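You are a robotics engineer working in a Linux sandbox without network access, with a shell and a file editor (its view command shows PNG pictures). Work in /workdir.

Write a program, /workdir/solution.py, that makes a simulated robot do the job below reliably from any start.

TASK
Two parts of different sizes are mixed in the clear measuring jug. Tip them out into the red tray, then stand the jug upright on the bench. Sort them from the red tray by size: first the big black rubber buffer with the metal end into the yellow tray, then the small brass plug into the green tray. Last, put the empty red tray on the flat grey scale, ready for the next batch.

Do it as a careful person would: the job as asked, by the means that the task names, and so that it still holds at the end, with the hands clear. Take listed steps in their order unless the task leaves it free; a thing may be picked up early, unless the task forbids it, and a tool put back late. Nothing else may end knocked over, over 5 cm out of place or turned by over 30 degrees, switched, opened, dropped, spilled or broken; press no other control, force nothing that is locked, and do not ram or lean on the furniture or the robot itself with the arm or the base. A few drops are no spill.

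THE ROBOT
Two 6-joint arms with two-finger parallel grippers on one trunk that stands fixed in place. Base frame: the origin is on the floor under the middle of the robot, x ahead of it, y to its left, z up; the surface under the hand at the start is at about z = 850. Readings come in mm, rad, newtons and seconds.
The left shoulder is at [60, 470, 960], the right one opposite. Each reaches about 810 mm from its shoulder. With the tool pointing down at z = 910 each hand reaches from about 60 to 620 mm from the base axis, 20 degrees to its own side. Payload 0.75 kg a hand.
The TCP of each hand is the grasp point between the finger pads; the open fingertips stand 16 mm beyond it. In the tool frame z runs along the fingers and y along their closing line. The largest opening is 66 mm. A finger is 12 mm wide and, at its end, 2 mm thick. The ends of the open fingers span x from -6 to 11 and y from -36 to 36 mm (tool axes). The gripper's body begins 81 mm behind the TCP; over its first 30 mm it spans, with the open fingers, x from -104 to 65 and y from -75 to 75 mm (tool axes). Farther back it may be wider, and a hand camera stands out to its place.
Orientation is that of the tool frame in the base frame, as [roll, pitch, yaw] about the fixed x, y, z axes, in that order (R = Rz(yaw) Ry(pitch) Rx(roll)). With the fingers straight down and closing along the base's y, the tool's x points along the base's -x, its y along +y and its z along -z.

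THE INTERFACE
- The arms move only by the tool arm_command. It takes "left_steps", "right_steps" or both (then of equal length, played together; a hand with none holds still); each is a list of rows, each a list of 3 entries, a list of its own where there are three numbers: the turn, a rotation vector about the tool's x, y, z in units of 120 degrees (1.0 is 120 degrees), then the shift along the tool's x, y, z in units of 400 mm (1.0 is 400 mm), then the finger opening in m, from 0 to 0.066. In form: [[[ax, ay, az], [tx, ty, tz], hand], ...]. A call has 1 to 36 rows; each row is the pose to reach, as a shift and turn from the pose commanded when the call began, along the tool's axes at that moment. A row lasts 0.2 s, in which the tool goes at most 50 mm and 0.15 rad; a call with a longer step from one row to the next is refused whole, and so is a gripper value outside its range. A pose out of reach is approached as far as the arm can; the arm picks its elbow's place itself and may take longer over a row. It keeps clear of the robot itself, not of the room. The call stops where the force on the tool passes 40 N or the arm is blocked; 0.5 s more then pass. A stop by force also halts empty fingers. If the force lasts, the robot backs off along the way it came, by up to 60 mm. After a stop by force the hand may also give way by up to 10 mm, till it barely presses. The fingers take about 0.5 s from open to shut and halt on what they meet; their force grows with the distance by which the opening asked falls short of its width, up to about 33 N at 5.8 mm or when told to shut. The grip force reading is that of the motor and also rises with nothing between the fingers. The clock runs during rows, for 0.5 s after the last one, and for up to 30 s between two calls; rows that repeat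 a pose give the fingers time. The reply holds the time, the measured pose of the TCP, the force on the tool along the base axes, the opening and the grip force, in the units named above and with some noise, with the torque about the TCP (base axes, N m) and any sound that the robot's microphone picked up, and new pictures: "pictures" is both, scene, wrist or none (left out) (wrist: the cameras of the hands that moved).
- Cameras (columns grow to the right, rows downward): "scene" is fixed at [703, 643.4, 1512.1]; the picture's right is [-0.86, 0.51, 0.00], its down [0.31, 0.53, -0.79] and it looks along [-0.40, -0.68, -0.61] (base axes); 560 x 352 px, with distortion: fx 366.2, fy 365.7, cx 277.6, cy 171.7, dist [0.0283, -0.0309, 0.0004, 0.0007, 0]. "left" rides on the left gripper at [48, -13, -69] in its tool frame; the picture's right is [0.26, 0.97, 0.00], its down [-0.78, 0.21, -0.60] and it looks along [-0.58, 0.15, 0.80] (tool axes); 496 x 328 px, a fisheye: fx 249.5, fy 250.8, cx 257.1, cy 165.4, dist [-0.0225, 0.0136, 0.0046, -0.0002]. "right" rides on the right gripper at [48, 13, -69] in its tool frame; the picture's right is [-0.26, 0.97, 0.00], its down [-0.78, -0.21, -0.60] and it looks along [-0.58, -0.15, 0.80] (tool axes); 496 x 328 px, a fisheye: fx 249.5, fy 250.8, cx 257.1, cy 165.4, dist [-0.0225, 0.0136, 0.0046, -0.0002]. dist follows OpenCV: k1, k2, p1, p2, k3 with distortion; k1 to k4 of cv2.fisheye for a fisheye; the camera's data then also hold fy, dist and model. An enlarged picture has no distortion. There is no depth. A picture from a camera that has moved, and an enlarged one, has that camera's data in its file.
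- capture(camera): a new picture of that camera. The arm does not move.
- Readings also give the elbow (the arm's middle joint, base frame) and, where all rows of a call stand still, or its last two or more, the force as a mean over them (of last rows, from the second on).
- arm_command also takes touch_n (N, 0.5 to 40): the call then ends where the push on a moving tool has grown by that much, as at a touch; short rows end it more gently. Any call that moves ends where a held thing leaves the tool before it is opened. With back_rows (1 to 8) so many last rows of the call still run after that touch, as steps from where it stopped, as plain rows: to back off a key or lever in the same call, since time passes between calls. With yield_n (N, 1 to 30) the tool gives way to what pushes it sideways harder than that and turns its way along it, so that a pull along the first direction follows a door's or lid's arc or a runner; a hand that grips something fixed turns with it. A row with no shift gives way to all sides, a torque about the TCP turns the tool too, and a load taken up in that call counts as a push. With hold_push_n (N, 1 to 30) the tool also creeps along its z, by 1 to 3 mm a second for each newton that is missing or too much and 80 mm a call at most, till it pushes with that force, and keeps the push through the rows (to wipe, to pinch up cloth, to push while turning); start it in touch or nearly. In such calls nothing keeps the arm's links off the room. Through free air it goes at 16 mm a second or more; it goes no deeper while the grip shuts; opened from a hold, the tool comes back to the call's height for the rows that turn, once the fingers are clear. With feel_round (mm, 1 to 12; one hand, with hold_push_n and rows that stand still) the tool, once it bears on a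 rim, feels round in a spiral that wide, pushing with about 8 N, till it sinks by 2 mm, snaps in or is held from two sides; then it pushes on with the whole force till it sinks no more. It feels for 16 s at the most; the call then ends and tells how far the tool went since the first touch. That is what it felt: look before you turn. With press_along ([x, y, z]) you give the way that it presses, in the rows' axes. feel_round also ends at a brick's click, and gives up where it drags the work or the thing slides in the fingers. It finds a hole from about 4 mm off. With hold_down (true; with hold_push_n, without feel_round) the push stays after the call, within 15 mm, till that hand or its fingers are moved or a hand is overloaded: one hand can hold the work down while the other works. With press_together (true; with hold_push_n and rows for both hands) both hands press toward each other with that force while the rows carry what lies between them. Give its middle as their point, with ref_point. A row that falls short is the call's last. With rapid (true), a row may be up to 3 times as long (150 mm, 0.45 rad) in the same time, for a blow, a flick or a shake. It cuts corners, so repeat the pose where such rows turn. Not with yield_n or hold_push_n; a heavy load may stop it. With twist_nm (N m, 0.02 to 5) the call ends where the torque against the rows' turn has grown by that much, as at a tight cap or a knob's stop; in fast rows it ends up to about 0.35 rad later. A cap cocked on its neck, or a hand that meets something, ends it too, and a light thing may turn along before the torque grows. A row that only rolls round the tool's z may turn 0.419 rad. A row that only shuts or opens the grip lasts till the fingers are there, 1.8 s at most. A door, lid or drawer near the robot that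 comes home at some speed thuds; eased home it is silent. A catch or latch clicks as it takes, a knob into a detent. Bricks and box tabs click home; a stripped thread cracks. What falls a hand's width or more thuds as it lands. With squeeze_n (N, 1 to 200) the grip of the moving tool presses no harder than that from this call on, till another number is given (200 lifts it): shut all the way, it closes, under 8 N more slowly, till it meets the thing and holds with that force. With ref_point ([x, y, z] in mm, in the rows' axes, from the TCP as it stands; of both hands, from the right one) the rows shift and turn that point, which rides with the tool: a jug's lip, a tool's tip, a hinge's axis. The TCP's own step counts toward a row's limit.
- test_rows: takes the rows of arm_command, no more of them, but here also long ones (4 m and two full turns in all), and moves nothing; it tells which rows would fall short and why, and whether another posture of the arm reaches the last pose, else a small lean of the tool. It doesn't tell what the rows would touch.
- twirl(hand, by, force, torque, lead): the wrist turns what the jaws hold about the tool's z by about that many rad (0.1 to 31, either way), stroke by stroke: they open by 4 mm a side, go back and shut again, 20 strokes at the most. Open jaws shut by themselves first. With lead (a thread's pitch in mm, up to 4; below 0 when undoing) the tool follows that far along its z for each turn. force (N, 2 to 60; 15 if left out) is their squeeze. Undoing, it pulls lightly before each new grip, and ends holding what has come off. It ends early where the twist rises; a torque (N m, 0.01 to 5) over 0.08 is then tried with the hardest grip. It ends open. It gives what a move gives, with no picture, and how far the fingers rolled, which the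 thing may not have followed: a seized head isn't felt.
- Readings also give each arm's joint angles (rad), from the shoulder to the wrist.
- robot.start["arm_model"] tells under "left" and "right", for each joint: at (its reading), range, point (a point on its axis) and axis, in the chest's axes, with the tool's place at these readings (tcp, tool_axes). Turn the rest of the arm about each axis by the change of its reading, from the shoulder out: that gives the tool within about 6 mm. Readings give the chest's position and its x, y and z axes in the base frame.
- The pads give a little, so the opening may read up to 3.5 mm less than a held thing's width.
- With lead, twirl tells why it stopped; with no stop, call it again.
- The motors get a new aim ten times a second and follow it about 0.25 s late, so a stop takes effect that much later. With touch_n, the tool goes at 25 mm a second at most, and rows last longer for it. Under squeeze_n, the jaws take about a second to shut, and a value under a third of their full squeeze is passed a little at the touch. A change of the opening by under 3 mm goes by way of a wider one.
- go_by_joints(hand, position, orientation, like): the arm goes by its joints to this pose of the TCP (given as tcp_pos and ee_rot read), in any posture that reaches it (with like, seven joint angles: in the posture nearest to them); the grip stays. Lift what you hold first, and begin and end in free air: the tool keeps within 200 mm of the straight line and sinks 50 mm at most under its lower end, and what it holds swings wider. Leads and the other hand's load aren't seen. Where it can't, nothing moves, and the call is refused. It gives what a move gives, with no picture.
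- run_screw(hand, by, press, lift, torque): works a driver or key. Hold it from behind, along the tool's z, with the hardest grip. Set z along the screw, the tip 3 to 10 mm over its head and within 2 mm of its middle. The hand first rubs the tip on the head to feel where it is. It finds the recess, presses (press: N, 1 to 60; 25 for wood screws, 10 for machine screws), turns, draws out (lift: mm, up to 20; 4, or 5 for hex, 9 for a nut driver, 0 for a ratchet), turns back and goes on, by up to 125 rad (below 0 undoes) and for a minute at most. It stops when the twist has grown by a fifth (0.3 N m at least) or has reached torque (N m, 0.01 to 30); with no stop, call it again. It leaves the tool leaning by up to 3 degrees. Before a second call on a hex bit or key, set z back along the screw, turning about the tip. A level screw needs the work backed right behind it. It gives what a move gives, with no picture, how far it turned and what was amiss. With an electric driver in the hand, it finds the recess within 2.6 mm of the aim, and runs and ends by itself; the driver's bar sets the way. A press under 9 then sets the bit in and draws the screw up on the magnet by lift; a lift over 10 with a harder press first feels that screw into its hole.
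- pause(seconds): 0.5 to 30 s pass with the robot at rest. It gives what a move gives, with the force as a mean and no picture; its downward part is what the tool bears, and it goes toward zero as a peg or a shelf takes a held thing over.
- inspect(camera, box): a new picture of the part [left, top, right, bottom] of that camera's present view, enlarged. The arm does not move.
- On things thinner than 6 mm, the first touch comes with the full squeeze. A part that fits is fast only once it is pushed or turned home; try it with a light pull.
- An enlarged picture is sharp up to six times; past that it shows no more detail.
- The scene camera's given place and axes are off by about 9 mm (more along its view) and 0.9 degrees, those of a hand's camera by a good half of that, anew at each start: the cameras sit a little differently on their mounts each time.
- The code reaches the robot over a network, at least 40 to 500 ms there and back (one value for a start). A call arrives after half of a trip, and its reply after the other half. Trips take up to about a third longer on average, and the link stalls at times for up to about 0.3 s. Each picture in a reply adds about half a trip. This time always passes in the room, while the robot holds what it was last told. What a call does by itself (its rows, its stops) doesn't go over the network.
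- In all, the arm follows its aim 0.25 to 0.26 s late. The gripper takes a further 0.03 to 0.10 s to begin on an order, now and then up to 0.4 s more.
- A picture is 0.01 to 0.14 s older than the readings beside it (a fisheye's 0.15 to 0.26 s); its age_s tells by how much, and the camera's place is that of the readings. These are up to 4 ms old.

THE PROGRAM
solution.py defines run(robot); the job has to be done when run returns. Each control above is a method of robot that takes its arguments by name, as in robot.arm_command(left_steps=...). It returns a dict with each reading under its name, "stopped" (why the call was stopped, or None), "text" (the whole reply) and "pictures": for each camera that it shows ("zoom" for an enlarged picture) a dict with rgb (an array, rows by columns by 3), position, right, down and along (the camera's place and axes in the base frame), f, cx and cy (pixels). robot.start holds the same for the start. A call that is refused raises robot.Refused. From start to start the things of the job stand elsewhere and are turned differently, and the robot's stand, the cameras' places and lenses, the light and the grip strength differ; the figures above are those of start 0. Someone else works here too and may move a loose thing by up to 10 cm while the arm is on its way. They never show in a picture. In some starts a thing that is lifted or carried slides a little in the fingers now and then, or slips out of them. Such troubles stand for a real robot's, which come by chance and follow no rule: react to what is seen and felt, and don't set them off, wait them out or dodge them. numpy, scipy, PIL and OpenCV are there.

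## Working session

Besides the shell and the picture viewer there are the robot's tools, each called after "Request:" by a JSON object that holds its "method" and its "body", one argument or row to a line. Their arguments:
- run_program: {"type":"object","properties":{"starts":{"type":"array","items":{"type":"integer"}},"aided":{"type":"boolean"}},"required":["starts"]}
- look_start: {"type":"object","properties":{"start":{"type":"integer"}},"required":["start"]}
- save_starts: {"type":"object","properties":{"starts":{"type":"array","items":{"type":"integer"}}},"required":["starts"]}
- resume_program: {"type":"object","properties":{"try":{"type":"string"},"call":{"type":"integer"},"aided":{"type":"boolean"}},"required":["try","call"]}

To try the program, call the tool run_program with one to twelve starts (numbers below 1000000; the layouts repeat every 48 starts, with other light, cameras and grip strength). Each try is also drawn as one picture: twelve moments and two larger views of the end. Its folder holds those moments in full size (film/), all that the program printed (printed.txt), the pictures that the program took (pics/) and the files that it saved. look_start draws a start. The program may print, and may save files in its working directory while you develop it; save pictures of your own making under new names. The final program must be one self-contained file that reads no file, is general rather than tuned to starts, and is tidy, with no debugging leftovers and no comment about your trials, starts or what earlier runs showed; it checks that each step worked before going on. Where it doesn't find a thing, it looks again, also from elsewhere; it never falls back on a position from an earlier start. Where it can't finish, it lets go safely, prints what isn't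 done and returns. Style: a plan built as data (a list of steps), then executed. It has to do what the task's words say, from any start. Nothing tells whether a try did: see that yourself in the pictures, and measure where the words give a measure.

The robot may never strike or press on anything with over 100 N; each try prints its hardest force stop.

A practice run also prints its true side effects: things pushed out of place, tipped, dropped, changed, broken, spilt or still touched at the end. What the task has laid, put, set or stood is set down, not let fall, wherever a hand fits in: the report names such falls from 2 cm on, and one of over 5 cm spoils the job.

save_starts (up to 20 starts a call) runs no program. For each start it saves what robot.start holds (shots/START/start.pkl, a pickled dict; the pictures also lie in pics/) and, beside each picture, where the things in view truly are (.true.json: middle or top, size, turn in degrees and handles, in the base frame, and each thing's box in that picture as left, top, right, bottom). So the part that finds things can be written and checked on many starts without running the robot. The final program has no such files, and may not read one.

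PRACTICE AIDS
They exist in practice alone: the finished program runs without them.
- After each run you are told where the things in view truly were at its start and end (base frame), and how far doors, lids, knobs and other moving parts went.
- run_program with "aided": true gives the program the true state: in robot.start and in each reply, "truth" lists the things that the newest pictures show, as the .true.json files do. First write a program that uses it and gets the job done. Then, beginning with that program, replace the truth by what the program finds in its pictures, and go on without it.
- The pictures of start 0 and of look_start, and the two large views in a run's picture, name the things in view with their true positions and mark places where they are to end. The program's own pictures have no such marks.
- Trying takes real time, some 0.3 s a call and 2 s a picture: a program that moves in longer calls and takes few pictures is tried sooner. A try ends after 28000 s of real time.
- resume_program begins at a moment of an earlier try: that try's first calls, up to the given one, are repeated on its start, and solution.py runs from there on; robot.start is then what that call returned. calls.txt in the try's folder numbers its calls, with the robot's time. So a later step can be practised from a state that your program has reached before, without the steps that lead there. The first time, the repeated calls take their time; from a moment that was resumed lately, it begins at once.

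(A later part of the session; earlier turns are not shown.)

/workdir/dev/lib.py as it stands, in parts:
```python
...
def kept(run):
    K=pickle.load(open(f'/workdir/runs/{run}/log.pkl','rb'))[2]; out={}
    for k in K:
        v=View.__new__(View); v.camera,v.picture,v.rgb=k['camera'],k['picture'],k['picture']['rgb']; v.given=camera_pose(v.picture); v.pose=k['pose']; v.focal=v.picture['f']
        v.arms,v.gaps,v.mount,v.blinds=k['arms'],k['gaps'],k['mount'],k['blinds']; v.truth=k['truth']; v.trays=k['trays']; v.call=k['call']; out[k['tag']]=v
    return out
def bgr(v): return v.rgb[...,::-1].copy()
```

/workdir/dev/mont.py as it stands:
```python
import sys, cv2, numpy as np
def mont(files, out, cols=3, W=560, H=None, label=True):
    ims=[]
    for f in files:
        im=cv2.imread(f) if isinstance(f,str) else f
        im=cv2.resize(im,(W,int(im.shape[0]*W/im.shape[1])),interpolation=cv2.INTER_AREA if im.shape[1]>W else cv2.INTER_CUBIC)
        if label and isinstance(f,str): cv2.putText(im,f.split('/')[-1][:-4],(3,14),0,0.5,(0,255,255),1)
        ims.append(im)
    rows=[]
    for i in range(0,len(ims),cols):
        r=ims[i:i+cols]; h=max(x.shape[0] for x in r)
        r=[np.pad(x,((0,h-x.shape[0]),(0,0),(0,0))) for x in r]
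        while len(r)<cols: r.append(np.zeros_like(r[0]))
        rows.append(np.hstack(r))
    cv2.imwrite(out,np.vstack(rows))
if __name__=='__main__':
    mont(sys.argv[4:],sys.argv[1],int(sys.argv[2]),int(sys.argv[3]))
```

```bash
cd /workdir && cat src/d_parts.py src/e_shapes.py
```

```text
# ---------------------------------------------------------------- finding the parts

PARTS = {"buffer": [("rubber", cylinder(20, -25, 3)), ("mirror", cylinder(19, 3, 5)), ("metal", cylinder(4, 5, 25, 12))],
         "plug": [("brass", cylinder(15.6, -15, -3, 6)), ("brass", cylinder(12, -3, 15))]}
PART_POINTS = {name: np.vstack([points for _, points in solids]) for name, solids in PARTS.items()}


def resting(name, axes, place, floor):
    """A part's pose with these axes, over a place (x, y) and touching a floor."""
    return frame(axes, (place[0], place[1], floor - (PART_POINTS[name] @ axes[2]).min()))


def part_evidence(view, trays):
    """A view's materials, without what the trays hide or mimic."""
    inside = view.mask(*(carry(pose, tray_solid(-TRAY_WALL) + TRAY_WALL * UP)[1::2] for pose in trays.values()))
    outside = view.mask(*(carry(pose, tray_solid()) for pose in trays.values())) * (1 - inside)
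    yellow = view.mask(*(carry(pose, tray_solid(3)) for name, pose in trays.items() if name == "yellow"))
    seen = view.materials
    evidence = {"brass": np.where(yellow > 0, -0.1, seen["brass"]),
                "rubber": np.where(inside > 0, seen["rubber"], seen["black"]),
                "metal": np.minimum(seen["metal"], inside), "mirror": np.minimum(seen["mirror"], inside)}
    return {name: np.where((outside > 0) & (image < 0), 0.3 * image, image) for name, image in evidence.items()}


def part_match(view, evidence, name, pose):
    """How much (mm2) of a part's silhouette looks as it should, less what does not; and its whole area."""
    eye = (view.pose[:3, 3] - pose[:3, 3]) @ pose[:3, :3]
    pixels = view.project(carry(pose, PART_POINTS[name]))
    low = np.maximum(pixels.min(0), 0).astype(int)
    high = np.minimum(pixels.max(0) + 2, view.rgb.shape[1::-1]).astype(int)
    if (high <= low).any():
        return 0.0, 0.0
    labels, first = np.zeros((high - low)[::-1], np.uint8), np.cumsum([0] + [len(s[1]) for s in PARTS[name]])
    for k in sorted(range(len(PARTS[name])), key=lambda k: -abs(eye[2] - PARTS[name][k][1][:, 2].mean())):
        fill_hull(labels, pixels[first[k]:first[k + 1]] - low, k + 1)
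    match = sum(evidence[material][low[1]:high[1], low[0]:high[0]][labels == k + 1].sum()
                for k, (material, _) in enumerate(PARTS[name]))
    pixel_area = eye @ eye / view.focal ** 2
    return match * pixel_area, np.count_nonzero(labels) * pixel_area


def spot_part(views, trays, name, middle, reach):
    """Places (x, y) within reach of a middle where something like the part shows, the best first."""
    cell, radius = 2.0, {"buffer": 19, "plug": 14}[name]
    corner, shape = middle[:2] - reach - 40, (int(reach + 40),) * 2
    plan = sum(view.plan(part_evidence(view, trays)[PARTS[name][0][0]].clip(0), corner, shape, cell, TRAY_FLOOR + radius)
               for view in views) / len(views)
    grid = np.stack(np.mgrid[:shape[0], :shape[1]], axis=-1) * cell + corner
    score = (blur(plan, 0.5 * radius / cell) - blur(plan, 1.5 * radius / cell)) * (norm(grid - middle[:2], axis=2) < reach)
    peaks = (score == cv2.dilate(score, np.ones((15, 15), np.uint8))) & (score > 0.15)
    return list(grid[peaks][np.argsort(-score[peaks])])


def fit_part(views, trays, name, place, known=None):
    """A part's pose near a place, and how well (up to 1) the views bear it out."""
    evidence = [part_evidence(view, trays) for view in views]
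    floor = floor_at(trays, place)

    def pose_of(axes, values):
        return shifted(resting(name, axes @ turn(values[3:]), values, floor), abs(values[2]) * UP)

    def score(axes, values):
        pose = pose_of(axes, values)
        return np.mean([part_match(*pair, name, pose)[0] for pair in zip(views, evidence)]) - 8 * abs(values[2])

    tries = [turn_z(azimuth) @ turn_y(rad(tilt)) for tilt, count in ((0, 1), (180, 1), (90, 12), (60, 6), (125, 6))
             for azimuth in np.arange(count) * 2 * np.pi / count] if known is None else [known[:3, :3]]
    start = np.r_[place[:2], 0, 0, 0, 0]
    rough = [(*climb(lambda v: score(axes, v), start, (4, 4, 0, 0, 0, 0), 1), axes) for axes in tries]
    fine = [(*climb(lambda v: score(axes, v), values, (2, 2, 2, 0.16, 0.16, 0.4 * (name == "plug"))), axes)
            for _, values, axes in sorted(rough, key=lambda item: -item[0])[:4]]
    _, values, axes = max(fine, key=lambda item: item[0])
    pose = pose_of(axes, values)
    match, area = np.sum([part_match(*pair, name, pose) for pair in zip(views, evidence)], axis=0)
    return pose, match / max(area, 1)


def depth_in(tray, place):
    """How far a place lies inside a tray's inner walls; below 0 outside them."""
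    return (TRAY_HALF - TRAY_WALL - abs(carry(inv(tray), np.r_[place[:2], BENCH])[:2])).min()


def floor_at(trays, place):
    return TRAY_FLOOR if any(depth_in(pose, place) > 0 for pose in trays.values()) else BENCH


# ---------------------------------------------------------------- finding the jug and the scale

JUG_BODY = np.vstack([ring(49.5, 0), ring(55, 75), ring(60, 145), [(73, 0, 145)]])
JUG_HANDLE = np.array(list(itertools.product((-100, -55), (-11, 11), (35, 85, 133))), float)
HANDLE_PATH = np.array([(-62, 0, 130), (-78, 0, 130), (-90, 0, 124), (-95.5, 0, 108), (-94.4, 0, 75), (-93.2, 0, 38)])
SCALE_TOP, SCALE_BUTTON = BENCH + 18, np.array([-104.0, -55.0, 0])


def stroke(corners, step):
    """Points and directions along a line through the corners."""
    corners = np.asarray(corners, float)
    lengths = np.r_[0, np.cumsum(norm(np.diff(corners, axis=0), axis=1))]
    marks = np.linspace(0, lengths[-1], round(lengths[-1] / step) + 1)
    ends = np.stack([np.interp(marks, lengths, column) for column in corners.T], axis=1)
    return np.stack([(ends[1:] + ends[:-1]) / 2, unit(np.diff(ends, axis=0))])


def loop(corners, step=4):
    return stroke(np.vstack([corners, corners[:1]]), step)


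def rounded(low, high, radius):
    """The corners of a level rectangle with rounded corners."""
    arcs = ring(radius, 0, 32).reshape(4, 8, 3)
    (x0, y0), (x1, y1) = np.add(low, radius), np.subtract(high, radius)
    return np.vstack([arc + (x, y, 0) for arc, (x, y) in zip(arcs, ((x1, y1), (x0, y1), (x0, y0), (x1, y0)))])


JUG_RINGS = [loop(ring(40.5, 2, 48), 6), loop(ring(48.7, 2, 48), 8), loop(ring(59, 145, 48), 7)]
SCALE_LINES = np.hstack([loop(rounded((-128, -85), (92, 85), 20), 6), loop(rounded((-117, -30), (-93, 30), 0.5), 3),
                         loop(ring(10, 0) + SCALE_BUTTON, 3)])


def spot_shape(views, lines, height, yaws, middle, reach):
    """Places (x, y, yaw) near a middle where the views' edges follow some level lines, the best first."""
    cell = 2.0
    half = int(max(norm(line[0][:, :2], axis=1).max() for line in lines) / cell) + 2
    corner, shape = middle[:2] - reach - half * cell, (int(2 * reach / cell) + 2 * half,) * 2
    fields = {}
    for z in {line[0][0, 2] for line in lines}:
        fields[z] = 0
        for view in views:
            density = view.focal / norm(np.r_[middle[:2], height] - view.pose[:3, 3])
            rgb, valid = (view.plan(image, corner, shape, cell, height + z)
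                          for image in (blur(view.rgb, 0.4 * cell * density), view.clear))
            fields[z] = fields[z] + edge_field(rgb, valid)
    scores = np.zeros((len(yaws), *shape), np.float32)
    for score, yaw in zip(scores, yaws):
        for line in lines:
            points, along = line @ turn_z(yaw).T
            kernel, field = np.zeros((2 * half + 1,) * 2, np.complex64), fields[points[0, 2]]
            np.add.at(kernel, tuple((points[:, :2] / cell + half).round().astype(int).T), -(along @ [1j, 1, 0]) ** 2)
            score += sum(cv2.filter2D(part(field), -1, part(kernel), borderType=cv2.BORDER_CONSTANT)
                         for part in (np.real, np.imag))
    best = scores.max(0)
    grid = np.stack(np.mgrid[:shape[0], :shape[1]], axis=-1) * cell + corner
    peaks = (best == cv2.dilate(best, np.ones((15, 15), np.uint8))) & (norm(grid - middle[:2], axis=2) < reach)
    places = np.c_[grid[peaks], np.asarray(yaws)[scores.argmax(0)[peaks]]]
    return list(places[np.argsort(-best[peaks])])


def line_support(views, pose, lines_from):
    """The mean support in the views for a thing's lines, which may depend on the eye's place."""
    total, count = 0.0, 8.0
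    for view in views:
        points, along = lines_from(carry(inv(pose), view.pose[:3, 3]))
        support, visible = view.support(carry(pose, points), along @ pose[:3, :3].T)
        total, count = total + support @ visible, count + 0.7 * visible.sum() + 0.3 * len(visible)
    return total / count


def body_lines(eye):
    """The jug's rings and its flanks as seen from an eye, all in the jug's frame."""
    lines, bearing = list(JUG_RINGS), np.arctan2(eye[1], eye[0])
    cosine = (49.5 + eye[2] * 9.5 / 145) / norm(eye[:2])
    if cosine < 0.95:
        for flank in (turn_z(bearing + side * np.arccos(cosine))[:, 0] for side in (1, -1)):
            lines.append(stroke([50 * flank + 8 * UP, 57.5 * flank + 125 * UP], 6))
    return np.hstack(lines)


def handle_lines(eye):
    """The outline of the jug's handle as seen from an eye, both in the jug's frame."""
    middle, along = stroke(HANDLE_PATH, 4)
    normal, wide = unit(np.cross(along, eye - middle)), np.array([0.0, 1.0, 0.0])
    thick, wide = 5.4 * np.cross(wide, along), 11.3 * wide
    across = unit(np.stack([(normal * thick).sum(1), normal @ wide], axis=1))
    edge = across[:, :1] * thick + across[:, 1:] * wide
    return np.stack([np.vstack([middle + edge, middle - edge]), np.vstack([along, along])])


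def fit_jug(views, places):
    """The best of some rough places for the jug: (x, y, yaw), and the support for its body and handle."""
    def body(place):
        return line_support(views, standing(place), body_lines)

    def handle(place):
        return line_support(views, standing(place), handle_lines)

    _, place = max((climb(body, place, (3, 3, 0), 2) for place in places), key=lambda fit: fit[0])
    place = max((np.r_[place[:2], yaw] for yaw in rad(np.arange(0, 360, 1.5))), key=handle)
    _, place = climb(lambda at: body(at) + handle(at), place, (1, 1, 0.02), 2)
    return place, body(place), handle(place)


def fit_scale(views, places):
    """The best of some rough places for the scale: the support for it, and (x, y, yaw) of its pan."""
    def support(place):
        return line_support(views, standing(place, SCALE_TOP), lambda eye: SCALE_LINES)

    return max((climb(support, place, (3, 3, 0.04), 2) for place in places), key=lambda fit: fit[0])
```

```bash
cd /workdir && cat src/g_arm.py src/h_pour.py dev/x4.py dev/hook.py dev/lib.py dev/mk.sh
```

```text
# ---------------------------------------------------------------- moving and looking

OPEN = 66.0


def lag(hand, q, way):
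    """How far friction and weight keep each joint from its command after it moved the given way."""
    tool, elbow, wrist = skeleton(hand, q)
    radii = [norm((point - shoulder(hand))[:2]) for point in (elbow, wrist, carry(tool, (0, 0, -110)))]
    load = np.dot(radii, (0.0069, 0.0029, 0.0088))
    rising = np.array([-0.0015, -0.002, -0.008, -0.003, -0.003, -0.004])
    falling = np.array([0.0015, 0.0043 * load, 0.004, 0.003, 0.003, 0.004])
    return (rising + falling) / 2 + way * (rising - falling) / 2


def heading_to(hand, point):
    return np.arctan2(*(point[:2] - shoulder(hand)[:2])[::-1])


class Arm:
    """Moves one hand through true poses, allowing for joint offsets, friction and sag."""

    def __init__(self, cell, hand):
        self.cell, self.hand, self.gap = cell, hand, OPEN
        self.command = read_pose(cell.reading, hand)
        self.wanted = read_joints(cell.reading, hand)
        self.way, self.bias = np.zeros(6), np.zeros(6)

    @property
    def offsets(self):
        return self.cell.survey.offsets(self.hand)

    @property
    def pose(self):
        """Where the tool is."""
        return forward(self.hand, read_joints(self.cell.reading, self.hand) + self.offsets)

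    @property
    def aim(self):
        """Where the tool was last sent."""
        return forward(self.hand, self.wanted + self.offsets)

    @property
    def opening(self):
        return self.cell.reading[self.hand + "_finger_gap"]

    def joints(self, pose):
        q = inverse(self.hand, pose)
        if q is None:
            raise Trouble(f"a pose is out of the {self.hand} arm's reach")
        return q - self.offsets

    def play(self, path, gaps=None, adapt=True, **options):
        """Run through joint readings, a row each. Returns why it stopped early, or None."""
        steps, last, way, command = [], self.wanted, self.way, self.command
        for q, gap in zip(path, [self.gap] * len(path) if gaps is None else gaps):
            way = np.where(abs(q - last) > 4e-4, np.sign(q - last), way)
            target = forward(self.hand, q - lag(self.hand, q, way) - self.bias)
            steps += [(pose, gap, q, way) for pose in between(command, target, 48, 0.145)]
            last, command = q, target
        while steps:
            chunk, steps = steps[:36], steps[36:]
            changes = [inv(self.command) @ step[0] for step in chunk]
            rows = [[(turn_vector(change[:3, :3]) / rad(120)).tolist(), (change[:3, 3] / 400).tolist(),
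                     float(np.clip(step[1], 0, OPEN)) / 1000] for change, step in zip(changes, chunk)]
            self.cell.reading = self.cell.robot.arm_command(**{self.hand + "_steps": rows}, **options)
            self.command, self.gap, self.wanted, self.way = chunk[-1]
            reached = read_joints(self.cell.reading, self.hand)
            if self.cell.reading["stopped"]:
                _, self.gap, _, self.way = min(chunk, key=lambda step: abs(step[2] - reached).sum())
                self.wanted = reached
                self.command = forward(self.hand, reached - lag(self.hand, reached, 0) - self.bias)
                return self.cell.reading["stopped"]
        if adapt:
            self.bias = np.clip(self.bias + reached - self.wanted, -0.05, 0.05)
        return None

    def follow(self, poses, rest=1, **options):
        path = [self.joints(pose) for pose in poses]
        return self.play(path + path[-1:] * rest, **options)

    def line(self, pose, step=25, swing=0.1, **options):
        """Go straight to a pose, by so many mm and rad a row."""
        return self.follow(between(self.aim, pose, step, swing), **options)

    def swing(self, pose, **options):
        """Go to a pose by turning each joint evenly."""
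        goal = self.joints(pose)
        for count in itertools.count(1):
            path = list(np.linspace(self.wanted, goal, count + 1))
            poses = [forward(self.hand, q) for q in path]
            if all(len(between(a, b, 36, 0.13)) == 1 for a, b in zip(poses, poses[1:])):
                return self.play(path[1:] + [goal], **options)

    def vantage(self, point, distance, heading=0.0, slant=0.0):
        """The handiest pose whose camera sees a point, slanting from straight down; or None."""
        side = SIDE[self.hand]
        eye, aside = np.array([48.0, -13 * side, -69]), turn_z(-0.26 * side) @ turn_y(-0.38)

        def merit(pose):
            q = inverse(self.hand, pose)
            return -9 if q is None else min(ease(self.hand, pose), 0.3) - 0.03 * abs(q - self.wanted).sum()

        sights = [leaning(heading, slant, roll) for roll in rad(np.arange(0, 360, 15))]
        best = max((frame(axes @ aside.T, point - distance * axes[:, 2] - axes @ aside.T @ eye) for axes in sights),
                   key=merit)
        return best if ease(self.hand, best) > 0.03 else None

    def grip(self, gap, rows=1, **options):
        """Set the fingers, gradually over so many rows."""
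        gaps = list(np.linspace(self.opening, gap, rows + 1)[1:]) + [gap] * 2
        return self.play([self.wanted] * len(gaps), gaps, adapt=False, **options)


class Cell:
    """The robot, its newest readings and what its pictures have shown."""

    def __init__(self, robot):
        self.robot, self.reading = robot, robot.start
        self.survey = Survey(robot.start)
        self.arms = {hand: Arm(self, hand) for hand in SIDE}
        self.blinds = []

    def view(self, camera, box=None):
        """A new picture, or an enlarged part of one."""
        if box is None:
            picture = self.robot.capture(camera=camera)["pictures"][camera]
        else:
            picture = self.robot.inspect(camera=camera, box=box)["pictures"]["zoom"]
        view = self.survey.view(camera, picture, self.reading)
        view.blinds = self.blinds
        return view

    def look(self, camera, box=None):
        return self.survey.learn(self.view(camera, box))

    def enlarge(self, view, points):
        """An enlarged picture of these points, from where the view was just taken."""
        close = self.view(view.camera, box_around(view, points))
        close.pose, close.grey = view.pose @ inv(view.given) @ close.given, view.grey
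        return close


# ---------------------------------------------------------------- carrying and tipping the jug

JUG_LIP, JUG_GRIP = np.array([64.0, 0, 145]), np.array([-95.0, 0, 90])
JUG_CLEAR = BENCH + TRAY_HEIGHT + 15
SAFE_TILT, FULL_TILT = rad(65), rad(125)


def handle_grip(side):
    """The tool's pose in the jug's frame: across the handle from one side, camera on top."""
    return frame(leaning(-side * np.pi / 2, rad(60), np.pi), JUG_GRIP) @ frame(position=(0, 0, 3) - PAD)


def aloft(jug):
    """The jug's pose at the height where it passes over trays, though it droops from its handle."""
    lowest = carry(jug, JUG_BODY)[:, 2].min() - 20 * max(jug[2, 2], 0) ** 2
    return shifted(jug, (JUG_CLEAR - lowest) * UP)


def tipped(tray, azimuth, twist, tilt):
    """The jug, twisted about its axis and tilted towards an azimuth, its lip inside a tray's near wall."""
    way = turn_z(azimuth)[:, 0]
    room = (TRAY_HALF / np.maximum(abs(way @ tray[:3, :2]), 1e-6)).min()
    axes = turn_z(azimuth) @ turn_y(tilt)
    return aloft(frame(axes @ turn_z(twist), tray[:3, 3] - min(room - 30, 50) * way - axes @ JUG_LIP))


def jug_way(start, end, held):
    """Tool poses that carry the jug from one pose to another over everything on the bench."""
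    return [aloft(tool @ inv(held)) @ held for tool in between(start @ held, end @ held, 22, 0.08)]


def plan_pour(hand, jug, tray, held):
    """The merit, azimuth and twist of the easiest way to tip, preferably by the spout and square to a wall."""
    def merit(azimuth, twist):
        poses = [tipped(tray, azimuth, twist, tilt) for tilt in np.linspace(SAFE_TILT, FULL_TILT + 0.1, 7)]
        least = min(ease(hand, pose @ held) for pose in poses)
        if least > 0:
            least = min(least, *(ease(hand, pose) for pose in jug_way(aloft(jug), poses[0], held)[::2]))
        if least <= 0:
            return -1.0
        return min(least, 0.2) + 0.2 * min(least, 0.4) - 0.12 * abs(wrap(azimuth - place_of(tray)[2], np.pi / 2)) - 0.2 * abs(twist)

    return max((merit(*way), *way) for way in itertools.product(rad(np.arange(0, 360, 5)), rad([0, -25, 25])))


def tell(robot,*names):
    for t in robot.truth:
        if t['name'] in names: note('   truth',t['name'],t['centre'],'yaw',t['yaw'],'tilt',t['tilt'],t['foot_top_z'])
def run(robot):
    cell=Cell(robot); S=cell.survey; s=robot.start; L=cell.arms['left']; R=cell.arms['right']
    for h in SIDE: S.learn_mount(S.view(h,s['pictures'][h],s))
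    for c in ('scene','left','right'): S.learn(S.view(c,s['pictures'][c],s))
    tr=layout(s['truth'])
    def off(): 
        d=np.mean([S.state[S.SLOTS[n]][:2]-tr[n][:2] for n in S.TRAYS],0); note('frame offset',d,S.seen,S.moved); return np.r_[d,0]
    def now():
        for t in robot.truth:
            if t['name']=='measuring jug': return layout([t])['jug']
        return tr['jug']
    pan=np.r_[tr['pan'][:2]+off()[:2],868]
    R.swing(R.vantage(np.array([400,-200,850.]),420,0.5,0.2)); v=cell.look('right'); keep('scale0',v)
    R.swing(R.vantage(pan,300,heading_to('right',pan),0.35)); v=cell.look('right'); keep('scale1',v); keep('scale1z',cell.enlarge(v,pan+ring(170,0)))
    R.swing(frame(leaning(0.0,0.2),[280,-460,1140]))
    L.swing(L.vantage(np.array([350,200,850.]),420,-0.5,0.2)); v=cell.look('left'); keep('jug0',v)
    J=standing(now()+off()); G=J@handle_grip(1); shape=np.vstack([JUG_BODY,JUG_HANDLE])
    keep('jug0z',cell.enlarge(v,carry(J,shape)))
    cell.blinds=[carry(J,JUG_BODY),carry(J,JUG_HANDLE)]
    v=cell.look('scene'); keep('scene',v); keep('scenejug',cell.enlarge(v,carry(J,shape))); keep('scenescale',cell.enlarge(v,pan+ring(170,0)))
    L.swing(L.vantage(carry(J,(-30,0,60)),300,0,0.6)); v=cell.look('left'); keep('jug1',v); keep('jug1z',cell.enlarge(v,carry(J,shape)))
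    J=standing(now()+off()); G=J@handle_grip(1)
    pre=G@frame(position=(0,0,-70)); L.swing(shifted(pre,[-20,0,110]))
    L.line(pre); v=cell.look('left'); J=standing(now()+off()); G=J@handle_grip(1); keep('jug2',v); keep('jug2z',cell.enlarge(v,carry(J,JUG_HANDLE)))
    L.grip(36); L.line(G@frame(position=(0,0,-30)),12); L.line(G,8); note('err',L.pose[:3,3]-G[:3,3])
    L.grip(0,3); note('gap',L.opening,cell.reading['left_grip_force'])
    held=inv(J)@L.pose
    L.line(aloft(J)@held,12); keep('held',cell.view('left')); tell(robot,'measuring jug'); note('err',L.pose[:3,3]-L.aim[:3,3],(L.pose@inv(held))[:3,3],L.opening)
    T=S.tray('red'); m,az,tw=plan_pour('left',J,T,held); note('pour',m,np.degrees(az),np.degrees(tw))
    L.follow(jug_way(aloft(J),tipped(T,az,tw,SAFE_TILT),held))
    def peek(tag):
        P=L.pose@inv(held); cell.blinds=[carry(P,JUG_BODY),carry(P,JUG_HANDLE)]
        keep(tag,cell.look('left')); off(); v=cell.look('scene'); keep(tag+'s',v)
        tell(robot,'measuring jug','rubber buffer','brass plug'); note('err',L.pose[:3,3]-L.aim[:3,3],L.opening,'jug',carry(P,(-14.5,0,72.5))-off(),'low',carry(P,JUG_BODY)[:,2].min())
    peek('p65'); T=S.tray('red')
    L.follow([tipped(T,az,tw,t)@held for t in rad(np.arange(65,85.1,2.5))])
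    L.follow([tipped(T,az,tw,t)@held for t in rad(np.arange(86,125.1,1.1))]); peek('p125')
    L.follow([tipped(T,az,tw,t)@held for t in rad(np.arange(120,64,-5))]+jug_way(tipped(T,az,tw,SAFE_TILT),aloft(J),held))
    P=L.pose@inv(held); cell.blinds=[carry(P,JUG_BODY),carry(P,JUG_HANDLE)]; keep('back',cell.look('left')); tell(robot,'measuring jug'); note('gap',L.opening)
    L.line(shifted(J,[0,0,25])@held,10); L.line(shifted(J,[0,0,0])@held,4,adapt=False); note('err',L.pose[:3,3]-L.aim[:3,3]); L.grip(34,3)
    L.line(L.aim@frame(position=(0,0,-70)),12); L.grip(66); cell.blinds=[carry(J,JUG_BODY),carry(J,JUG_HANDLE)]; keep('stood',cell.look('left')); tell(robot,'measuring jug')
    L.line(shifted(L.aim,[-20,0,130]))
    c=S.tray('red')[:3,3]; hd=heading_to('left',c)
    for k,(h,sl) in enumerate(((hd,0.1),(hd+1.2,0.5),(hd-1.2,0.5))):
        P=L.vantage(c,280 if k==0 else 335,h,sl)
        if P is None: note('no vantage',k); continue
        L.swing(P); v=cell.look('left'); keep(f'parts{k}',v); keep(f'parts{k}z',cell.enlarge(v,carry(S.tray('red'),TRAY_CORNERS))); off()
    tell(robot,'measuring jug','rubber buffer','brass plug')
    L.swing(L.vantage(carry(J,(0,0,40)),360,-0.5,0.2)); v=cell.look('left'); keep('empty',v); keep('emptyz',cell.enlarge(v,carry(J,shape)))

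# ---- dev hook
import pickle as _pk, time as _time, traceback as _tb
LOG=[]; NOTES=[]
def note(*a):
    NOTES.append(f"[{len(LOG)-1}] "+' '.join(np.array2string(x,precision=1,suppress_small=True,max_line_width=200) if isinstance(x,np.ndarray) else (f'{x:.2f}' if isinstance(x,(float,np.floating)) else str(x)) for x in a))
KEPT=[]; SPY=[]
def keep(tag,v):
    S=SPY[1].survey
    KEPT.append(dict(tag=tag,camera=v.camera,picture=v.picture,pose=v.pose.copy(),arms=v.arms,gaps=v.gaps,mount=v.mount,call=len(LOG)-1,truth=SPY[0].truth,trays={n:S.tray(n) for n in S.TRAYS},blinds=v.blinds))
_ci=Cell.__init__
def _c(self,robot): _ci(self,robot); SPY[:]=[robot,self]
Cell.__init__=_c
class Spy:
    def __init__(s,r): s._r=r; s.start=r.start; s.Refused=r.Refused; s.truth=r.start.get('truth'); LOG.append(('start',{},r.start))
    def __getattr__(s,n):
        f=getattr(s._r,n)
        def g(**kw):
            r=f(**kw); LOG.append((n,kw,r))
            if r.get('truth'): s.truth=r['truth']
            if r.get('stopped'): note('STOPPED',r['stopped'])
            if 'sound' in r['text'] or 'heard' in r['text']: note('SOUND',[l for l in r['text'].split('\n') if 'sound' in l or 'heard' in l])
            return r
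        return g
def layout(tr):
    T=[(t['centre'][0],t['centre'][1],np.radians(t['yaw'])) for t in tr if t['name']=='parts tray']; d={}
    if len(T)==3:
        red=min(T,key=lambda t:t[0]+0.5*t[1]); T.remove(red); T.sort(key=lambda t:t[1])
        d=dict(red=red,green=T[0],yellow=T[1])
    for t in tr:
        if t['name']=='measuring jug': a=np.radians(t['yaw']+180); d['jug']=(t['centre'][0]+14.5*np.cos(a),t['centre'][1]+14.5*np.sin(a),a)
        if t['name']=='flat scale pan': d['pan']=(t['top'][0],t['top'][1],np.radians(t['yaw']))
    return {k:np.array(v) for k,v in d.items()}
_play=Arm.play; JL=[]
def _p(self,path,*a,**kw):
    b=self.bias.copy(); w0=self.wanted.copy(); r=_play(self,path,*a,**kw)
    JL.append(dict(h=self.hand,call=len(LOG)-1,w0=w0,wanted=self.wanted.copy(),way=self.way.copy(),bias=b,q=read_joints(self.cell.reading,self.hand),stop=r,err=self.pose[:3,3]-self.aim[:3,3],cmd=self.command.copy(),state=self.cell.survey.state.copy()))
    return r
Arm.play=_p
_run=run
def run(robot):
    t0=_time.process_time()
    try: _run(Spy(robot))
    except Exception: note(_tb.format_exc()); print('CRASH')
    note('cpu',_time.process_time()-t0)
    _pk.dump((LOG,JL,KEPT),open('log.pkl','wb')); open('notes.txt','w').write('\n'.join(NOTES)+'\n')
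import glob,pickle,json,time,sys
for f in sorted(glob.glob('/workdir/src/[a-y]_*.py')): exec(compile(open(f).read(),f,'exec'))
from mont import mont
np.set_printoptions(precision=2,suppress=True,linewidth=170)
def shot(i): return pickle.load(open(f'/workdir/shots/{i}/start.pkl','rb'))
def truth(i):
    th={}
    for c in ['scene','left','right']:
        for t in json.load(open(f'/workdir/shots/{i}/pics/000_{c}.true.json'))['things']:
            th[(t['name'],tuple(t.get('centre',t.get('top'))))]=t
    return list(th.values())
def layout(tr):
    T=[(t['centre'][0],t['centre'][1],np.radians(t['yaw'])) for t in tr if t['name']=='parts tray']; d={}
    if len(T)==3:
        red=min(T,key=lambda t:t[0]+0.5*t[1]); T.remove(red); T.sort(key=lambda t:t[1])
        d=dict(red=red,green=T[0],yellow=T[1])
    for t in tr:
        if t['name']=='measuring jug': a=np.radians(t['yaw']+180); d['jug']=(t['centre'][0]+14.5*np.cos(a),t['centre'][1]+14.5*np.sin(a),a)
        if t['name']=='flat scale pan': d['pan']=(t['top'][0],t['top'][1],np.radians(t['yaw']))
    return {k:np.array(v) for k,v in d.items()}
LAY=[layout(truth(i)) for i in range(48)]
def kept(run):
    K=pickle.load(open(f'/workdir/runs/{run}/log.pkl','rb'))[2]; out={}
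    for k in K:
        v=View.__new__(View); v.camera,v.picture,v.rgb=k['camera'],k['picture'],k['picture']['rgb']; v.given=camera_pose(v.picture); v.pose=k['pose']; v.focal=v.picture['f']
        v.arms,v.gaps,v.mount,v.blinds=k['arms'],k['gaps'],k['mount'],k['blinds']; v.truth=k['truth']; v.trays=k['trays']; v.call=k['call']; out[k['tag']]=v
    return out
def bgr(v): return v.rgb[...,::-1].copy()
#!/bin/sh
cd /workdir; cat src/[a-y]_*.py "$@" dev/hook.py > solution.py; python -c "import ast;ast.parse(open('/workdir/solution.py').read())"; date
```

```bash
cd /workdir && ls runs runs/008_start0 && cat runs/008_start0/notes.txt | cut -c1-220 && cat dev/t9.py dev/t12.py dev/t11.py
```

```text
runs:
004_start15
005_start15
005_start3
006_start15
006_start3
007_start15
008_start0
008_start19
008_start31
008_start4
008_start42
008_start6

runs/008_start0:
calls.txt
film
film.png
log.pkl
notes.txt
pics
printed.txt
solution.py
[0] frame offset [ 6.  -5.4] set() set()
[8] frame offset [ 7.7 -3.9] {'yellow', 'red'} set()
[15] frame offset [ 8.  -2.9] {'yellow'} set()
[18] frame offset [ 7.3 -4.1] {'green'} set()
[22] err [-1.3 -1.2 -1.5]
[23] gap 7.90 32.70
[25]    truth measuring jug [375.0, 284.0, 975.0] yaw -90.00 tilt 6 [894.0, 1056.0]
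[25] err [ -0.    3.  -10.3] [379.5 297.9 909.2] 8.20
[25] pour 0.26 75.00 0.00
[27] frame offset [ 7.3 -4.1] set() set()
[28]    truth measuring jug [266.0, -97.0, 986.0] yaw -111.00 tilt 69 [877.0, 1096.0]
[28]    truth rubber buffer [284.0, -129.0, 942.0] yaw -16.00 tilt 77 [913.0, 971.0]
[28]    truth brass plug [255.0, -127.0, 922.0] yaw -157.00 tilt 73 [899.0, 945.0]
[28] frame offset [ 7.3 -4.1] {'green', 'yellow', 'red'} set()
[28] err [-0.9 -3.   1.7] 8.20 jug [262.9 -86.9 992.6] low 904.94
[32] frame offset [ 7.3 -4.1] set() set()
[33]    truth measuring jug [286.0, -6.0, 1015.0] yaw 77.00 tilt 124 [902.0, 1128.0]
[33]    truth rubber buffer [288.0, 91.0, 874.0] yaw -67.00 tilt 90 [846.0, 902.0]
[33]    truth brass plug [354.0, 73.0, 867.0] yaw -170.00 tilt 95 [846.0, 889.0]
[33] frame offset [10.5  1.9] {'green', 'yellow', 'red'} {'red'}
[33] err [-1.3  0.4  6.5] 7.90 jug [ 279.5  -10.5 1020.3] low 907.05
[35]    truth measuring jug [370.0, 285.0, 987.0] yaw -88.00 tilt 1 [912.0, 1062.0]
[35] gap 7.90
[37] err [ 1.8 -0.8  1.5]
[41]    truth measuring jug [377.0, 283.0, 922.0] yaw -90.00 tilt 0 [850.0, 995.0]
[45] frame offset [11.3  2.3] {'red'} set()
[48] frame offset [13.8  0.9] {'yellow', 'red'} set()
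[51] frame offset [14.2  1. ] {'red'} set()
[51]    truth measuring jug [377.0, 283.0, 922.0] yaw -90.00 tilt 0 [850.0, 995.0]
[51]    truth rubber buffer [288.0, 91.0, 874.0] yaw -67.00 tilt 90 [846.0, 902.0]
[51]    truth brass plug [354.0, 73.0, 867.0] yaw -170.00 tilt 95 [846.0, 889.0]
[54] cpu 22.19
from lib import *
ims=[]
TN={'buffer':'rubber buffer','plug':'brass plug'}
def draw(v,poses):
    im=bgr(v)
    for n,P in poses.items():
        for _,pts in PARTS[n]: cv2.polylines(im,[cv2.convexHull((v.project(carry(P,pts))*8).astype(np.int32))],True,(255,255,0),1,cv2.LINE_AA,3)
    return im
if __name__=='__main__':
  for k in (0,4,6,19,31,42):
    K=kept(f'008_start{k}'); V=[K[f'parts{i}z'] for i in range(3) if f'parts{i}z' in K]
    for i,v in enumerate(V): v.grey=K[f'parts{i}'].grey
    T=V[-1].trays; tr={x['name']:x for v in V for x in v.truth}; red=min((x for x in V[0].truth if x['name']=='parts tray'),key=lambda x:norm(x['centre'][:2]-T['red'][:2,3]))
    off=np.r_[T['red'][:2,3]-red['centre'][:2],0]; poses={}
    for n in PARTS:
        t0=time.time(); sp=spot_part(V,T,n,T['red'][:3,3],110); P,q=fit_part(V,T,n,sp[0]); poses[n]=P
        print(k,n,len(sp),'q %.2f'%q,'err',P[:3,3]-off-tr[TN[n]]['centre'],'tilt %.0f'%np.degrees(np.arccos(P[2,2])),tr[TN[n]]['tilt'],'%.1fs'%(time.time()-t0),V[0].grey)
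    for v in V[1:]:
        p=v.project((poses['buffer'][:3,3]+poses['plug'][:3,3])/2).astype(int).clip(130,365); ims.append(draw(v,poses)[p[1]-130:p[1]+130,p[0]-130:p[0]+130])
  mont(ims,'m.png',4,380)
from lib import *
import lib
D=[]
for k in (0,4,6,19,31,42):
    K=kept(f'008_start{k}'); l=LAY[k]
    for t in ('jug0','jug0z','jug1z','jug2','jug2z','emptyz'):
        v=K[t]; off=np.r_[np.mean([v.trays[n][:2,3]-l[n][:2] for n in ('green','yellow')],0),0]
        D.append((v,layout([x for x in v.truth if x['name']=='measuring jug']).get('jug',l['jug'])+off,t))
rng=np.random.default_rng(0)
def best(v,c):
    f=lambda p:line_support([v],standing(p),lambda e:np.hstack([body_lines(e),handle_lines(e)]))
    g=sorted(((f(c+[a,b,0]),a,b) for a in range(-6,7,3) for b in range(-6,7,3)),reverse=True)
    return max((climb(f,c+[a,b,0],(1.5,1.5,0.03),1) for _,a,b in g[:2]),key=lambda r:r[0])
for P in ((2,1.3,0.5,0.6),(2,1.3,1,0.6),(6,1.3,0.5,0.4),(2,2,0.7,0.4),(2,1.3,0.7,1.0)):
    lib.NZ,lib.SP,lib.DG,lib.TH=P; R={}; rng=np.random.default_rng(0)
    for v,pl,t in D:
        v.__dict__.pop('edges',None); s,at=best(v,pl); fa=[]
        for j in range(3): a=rng.uniform(0,7); fa.append(best(v,pl+np.r_[np.cos(a),np.sin(a),0]*rng.uniform(25,80))[0])
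        R.setdefault(t,[]).append((s,max(fa),*(at-pl)*[1,1,57]))
    print(P,' '.join('%s %.2f/%.2f|%.2f'%(t,np.min(r,0)[0],np.mean(r,0)[0],np.max(r,0)[1]) for t,r in R.items()))
for t,r in R.items(): print(t,np.array(r)[:,2:].round(0).astype(int).tolist())
from lib import *
from scipy.optimize import least_squares
views=[]
for k in (0,4,6,19,31,42):
    K=kept(f'008_start{k}'); l=LAY[k]
    for t in ('jug0z','jug1z','jug2z','emptyz'):
        v=K[t]; off=np.r_[np.mean([v.trays[n][:2,3]-l[n][:2] for n in ('green','yellow')],0),0]
        pl=layout([x for x in v.truth if x['name']=='measuring jug']).get('jug',l['jug'])+off; views.append((v,pl,t))
# params
names='r1 z1 r2 z2 r3 z3 f0 f1 hx0 hx1 hx2 hz hcx hcz ht hw'.split()
p0=np.array([40,4,47.5,2,60,145,48,58,-95,-94,-92.5,127.5,-89,122,5,11.])
def lines(p,eye):
    d=dict(zip(names,p)); L=[]; 
    for r,z,n in ((d['r1'],d['z1'],48),(d['r2'],d['z2'],36)): P=ring(r,z,n); L.append(np.stack([P,unit(np.cross(UP,P*[1,1,0]))]))
    P=ring(d['r3'],d['z3'],48)[5:-4]; L.append(np.stack([P,unit(np.cross(UP,P*[1,1,0]))]))
    b=np.arctan2(eye[1],eye[0]); c=(47.5+eye[2]*12.5/145)/norm(eye[:2])
    for s in (1,-1):
        f=turn_z(b+s*np.arccos(min(c,0.999)))[:,0]; A,B=d['f0']*f+8*UP,d['f1']*f+125*UP; L.append(np.stack([A+(B-A)*np.linspace(0,1,15)[:,None],np.tile(unit(B-A),(15,1))]))
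    path=np.array([(-62,0,d['hz']),(-78,0,d['hz']),(d['hcx'],0,d['hcz']),(d['hx0'],0,108),(d['hx1'],0,75),(d['hx2'],0,42)]); M=[];A=[]
    for a,b_,n in zip(path,path[1:],(4,2,3,8,8)): M+=list(a+(b_-a)*((np.arange(n)+.5)/n)[:,None]); A+=[unit(b_-a)]*n
    M,A=np.array(M),np.array(A); nrm=unit(np.cross(A,eye-M)); w=np.array([0,1.,0]); th=np.cross(w,A); ac=unit(np.stack([d['ht']*(nrm*th).sum(1),d['hw']*nrm@w],1)); e=ac[:,:1]*d['ht']*th+ac[:,1:]*d['hw']*w
    L.append(np.stack([np.vstack([M+e,M-e]),np.vstack([A,A])]))
    ok=np.ones(sum(x.shape[1] for x in L),bool); i=48+36+39; ok[i:i+30]=c<0.9
    return np.hstack(L),ok
def pose(pl,x): return standing(pl+[x[0],x[1],x[3]/100],BENCH+x[2])
def proj(v,pl,x,p):
    P=pose(pl,x); (a,b),ok=lines(p,carry(inv(standing(pl)),v.pose[:3,3])); px=v.project(carry(P,a)); t=unit(v.project(carry(P,a+0.3*b))-px); return px,t,ok,v.focal/norm(carry(P,a)-v.pose[:3,3],axis=1)
def prof(v,px,t,den,R):
    n=t[:,::-1]*[1,-1]; s=np.linspace(-R,R,int(R*8)+1); pts=px[:,None]+s[None,:,None]*den[:,None,None]*n[:,None]
    return -(sample(v.edges,pts,0)*np.conj(t@[1,1j])[:,None]**2).real,s,n
X=np.zeros((len(views),4)); p=p0.copy()
for v,_,_ in views: v.__dict__['edges']=edge_field(v.rgb,v.clear,1.6)
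for i,(v,pl,t) in enumerate(views):
    def sc(x):
        px,t,ok,den=proj(v,pl,x,p); a,s,_=prof(v,px,t,den,2); return (a*(1-0.1*s**2)).max(1)[ok].sum()-0.05*x@x
    X[i]=max((climb(sc,[a,b,0,0],(2,2,2,2),1) for a in (-4,0,4) for b in (-4,0,4)),key=lambda r:r[0])[1]
for it,R in enumerate((3,2.5,2,1.5,1.5)):
    obs=[]
    for (v,pl,t),x in zip(views,X):
        px,t,ok,den=proj(v,pl,x,p); a,s,n=prof(v,px,t,den,R); w=np.clip(a-0.4,0,1)**2; g=ok&(a.max(1)>0.6); o=(w*s).sum(1)/(w.sum(1)+1e-6); obs.append((g,px+(o*den)[:,None]*n,n,den))
    def res(z):
        pp,XX=z[:len(p0)],z[len(p0):].reshape(-1,4); r=[(pp-p0)/3,(XX/[5,5,1.5,1.5]).ravel()]
        for (v,pl,t),x,(g,q,n,den) in zip(views,XX,obs): r.append((((proj(v,pl,x,pp)[0]-q)*n).sum(1)/den)[g])
        return np.concatenate(r)
    z=least_squares(res,np.r_[p,X.ravel()],loss='soft_l1',f_scale=0.5,max_nfev=4).x; p,X=z[:len(p0)],z[len(p0):].reshape(-1,4)
    print(dict(zip(names,p.round(1).tolist())))
print(X.reshape(6,16).round(0))
ims=[]
for (v,pl,t),x in list(zip(views,X))[4:12]:
    im=bgr(v); px,_,ok,_=proj(v,pl,x,p)
    for q in px[ok]: cv2.circle(im,tuple((q*8).astype(int)),8,(255,0,255),-1,cv2.LINE_AA,3)
    ims.append(im)
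mont(ims,'m.png',4,400)
```

```bash
cd /workdir/dev && cat > t13.py <<'E'
from lib import *
ims=[]
for s in (0,4,6,19,31,42):
    K=kept(f'008_start{s}')
    ims+= [bgr(K['parts0z'])]
mont(ims,'m.png',3,560)
for s in (0,4,6,19,31,42):
    K=kept(f'008_start{s}')
    print(s,[ (t['name'],t['centre'],t['tilt'],t['yaw']) for t in K['parts0z'].truth if t['name'] in('rubber buffer','brass plug')])
print(K['parts0z'].truth)
E
python t13.py
```

```text
0 [('rubber buffer', [288.0, 91.0, 874.0], 90, -67.0), ('brass plug', [354.0, 73.0, 867.0], 95, -170.0)]
4 [('rubber buffer', [344.0, -48.0, 874.0], 90, 39.0), ('brass plug', [296.0, -14.0, 867.0], 93, 39.0)]
6 [('rubber buffer', [365.0, -58.0, 874.0], 90, 37.0), ('brass plug', [404.0, -39.0, 869.0], 0, 170.0)]
19 [('rubber buffer', [285.0, 37.0, 872.0], 126, -176.0), ('brass plug', [248.0, 36.0, 867.0], 95, 15.0)]
31 [('rubber buffer', [343.0, -114.0, 874.0], 90, -102.0), ('brass plug', [379.0, -49.0, 867.0], 95, -103.0)]
42 [('rubber buffer', [378.0, -39.0, 874.0], 90, -91.0), ('brass plug', [418.0, -32.0, 869.0], 0, -47.0)]
[{'name': 'measuring jug', 'centre': [377.0, 132.0, 922.0], 'size': [173.0, 120.0, 145.0], 'yaw': -90.0, 'tilt': 0, 'foot_top_z': [850.0, 995.0], 'handles': [[376.0, 52.0, 930.0]]}, {'name': 'parts tray', 'centre': [392.0, -97.0, 867.0], 'size': [170.0, 120.0, 35.0], 'yaw': -89.0, 'tilt': 0, 'foot_top_z': [850.0, 885.0]}, {'name': 'packing top', 'top': [600.0, -5.0, 850.0], 'size': [1200.0, 780.0], 'yaw': -90.0}, {'name': 'rubber buffer', 'centre': [378.0, -39.0, 874.0], 'size': [40.0, 40.0, 50.0], 'yaw': -91.0, 'tilt': 90, 'foot_top_z': [846.0, 902.0]}, {'name': 'parts tray', 'centre': [572.0, 100.0, 867.0], 'size': [170.0, 120.0, 35.0], 'yaw': 89.0, 'tilt': 0, 'foot_top_z': [850.0, 885.0]}, {'name': 'brass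 plug', 'centre': [418.0, -32.0, 869.0], 'size': [31.0, 27.0, 30.0], 'yaw': -47.0, 'tilt': 0, 'foot_top_z': [854.0, 884.0]}, {'name': 'parts tray', 'centre': [612.0, -116.0, 867.0], 'size': [170.0, 120.0, 35.0], 'yaw': 97.0, 'tilt': 0, 'foot_top_z': [850.0, 885.0]}, {'name': 'flat scale pan', 'top': [430.0, -300.0, 868.0], 'size': [146.0, 140.0], 'yaw': -90.0}, {'name': 'flat scale tare button', 'centre': [326.0, -355.0, 869.0], 'handles': [[326.0, -355.0, 871.0]], 'moves': 'slides', 'axis': [0.0, 0.0, -1.0], 'now': -0.0, 'shut_open': [0.0, 2.0]}, {'name': 'flat scale', 'centre': [412.0, -300.0, 859.0], 'size': [170.0, 220.0, 18.0], 'yaw': -90.0, 'tilt': 0, 'foot_top_z': [850.0, 868.0]}, {'name': 'emergency stop button', 'centre': [490.0, -575.0, 920.0], 'handles': [[490.0, -575.0, 927.0]], 'moves': 'slides', 'axis': [0.0, 0.0, -1.0], 'now': 0.0, 'shut_open': [0.0, 8.0]}, {'name': 'reset button', 'centre': [490.0, -643.0, 901.0], 'handles': [[490.0, -643.0, 906.0]], 'moves': 'slides', 'axis': [0.0, 0.0, -1.0], 'now': -0.0, 'shut_open': [0.0, 4.0]}, {'name': 'main switch', 'centre': [560.0, -575.0, 908.0], 'handles': [[560.0, -575.0, 913.0]], 'moves': 'turns', 'axis': [0.0, 0.0, -1.0], 'pivot': [560.0, -575.0, 895.0], 'now': 90.0, 'shut_open': [0.0, 90.0]}, {'name': 'stop button', 'centre': [490.0, -711.0, 901.0], 'handles': [[490.0, -711.0, 906.0]], 'moves': 'slides', 'axis': [0.0, 0.0, -1.0], 'now': -0.0, 'shut_open': [0.0, 4.0]}]
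```

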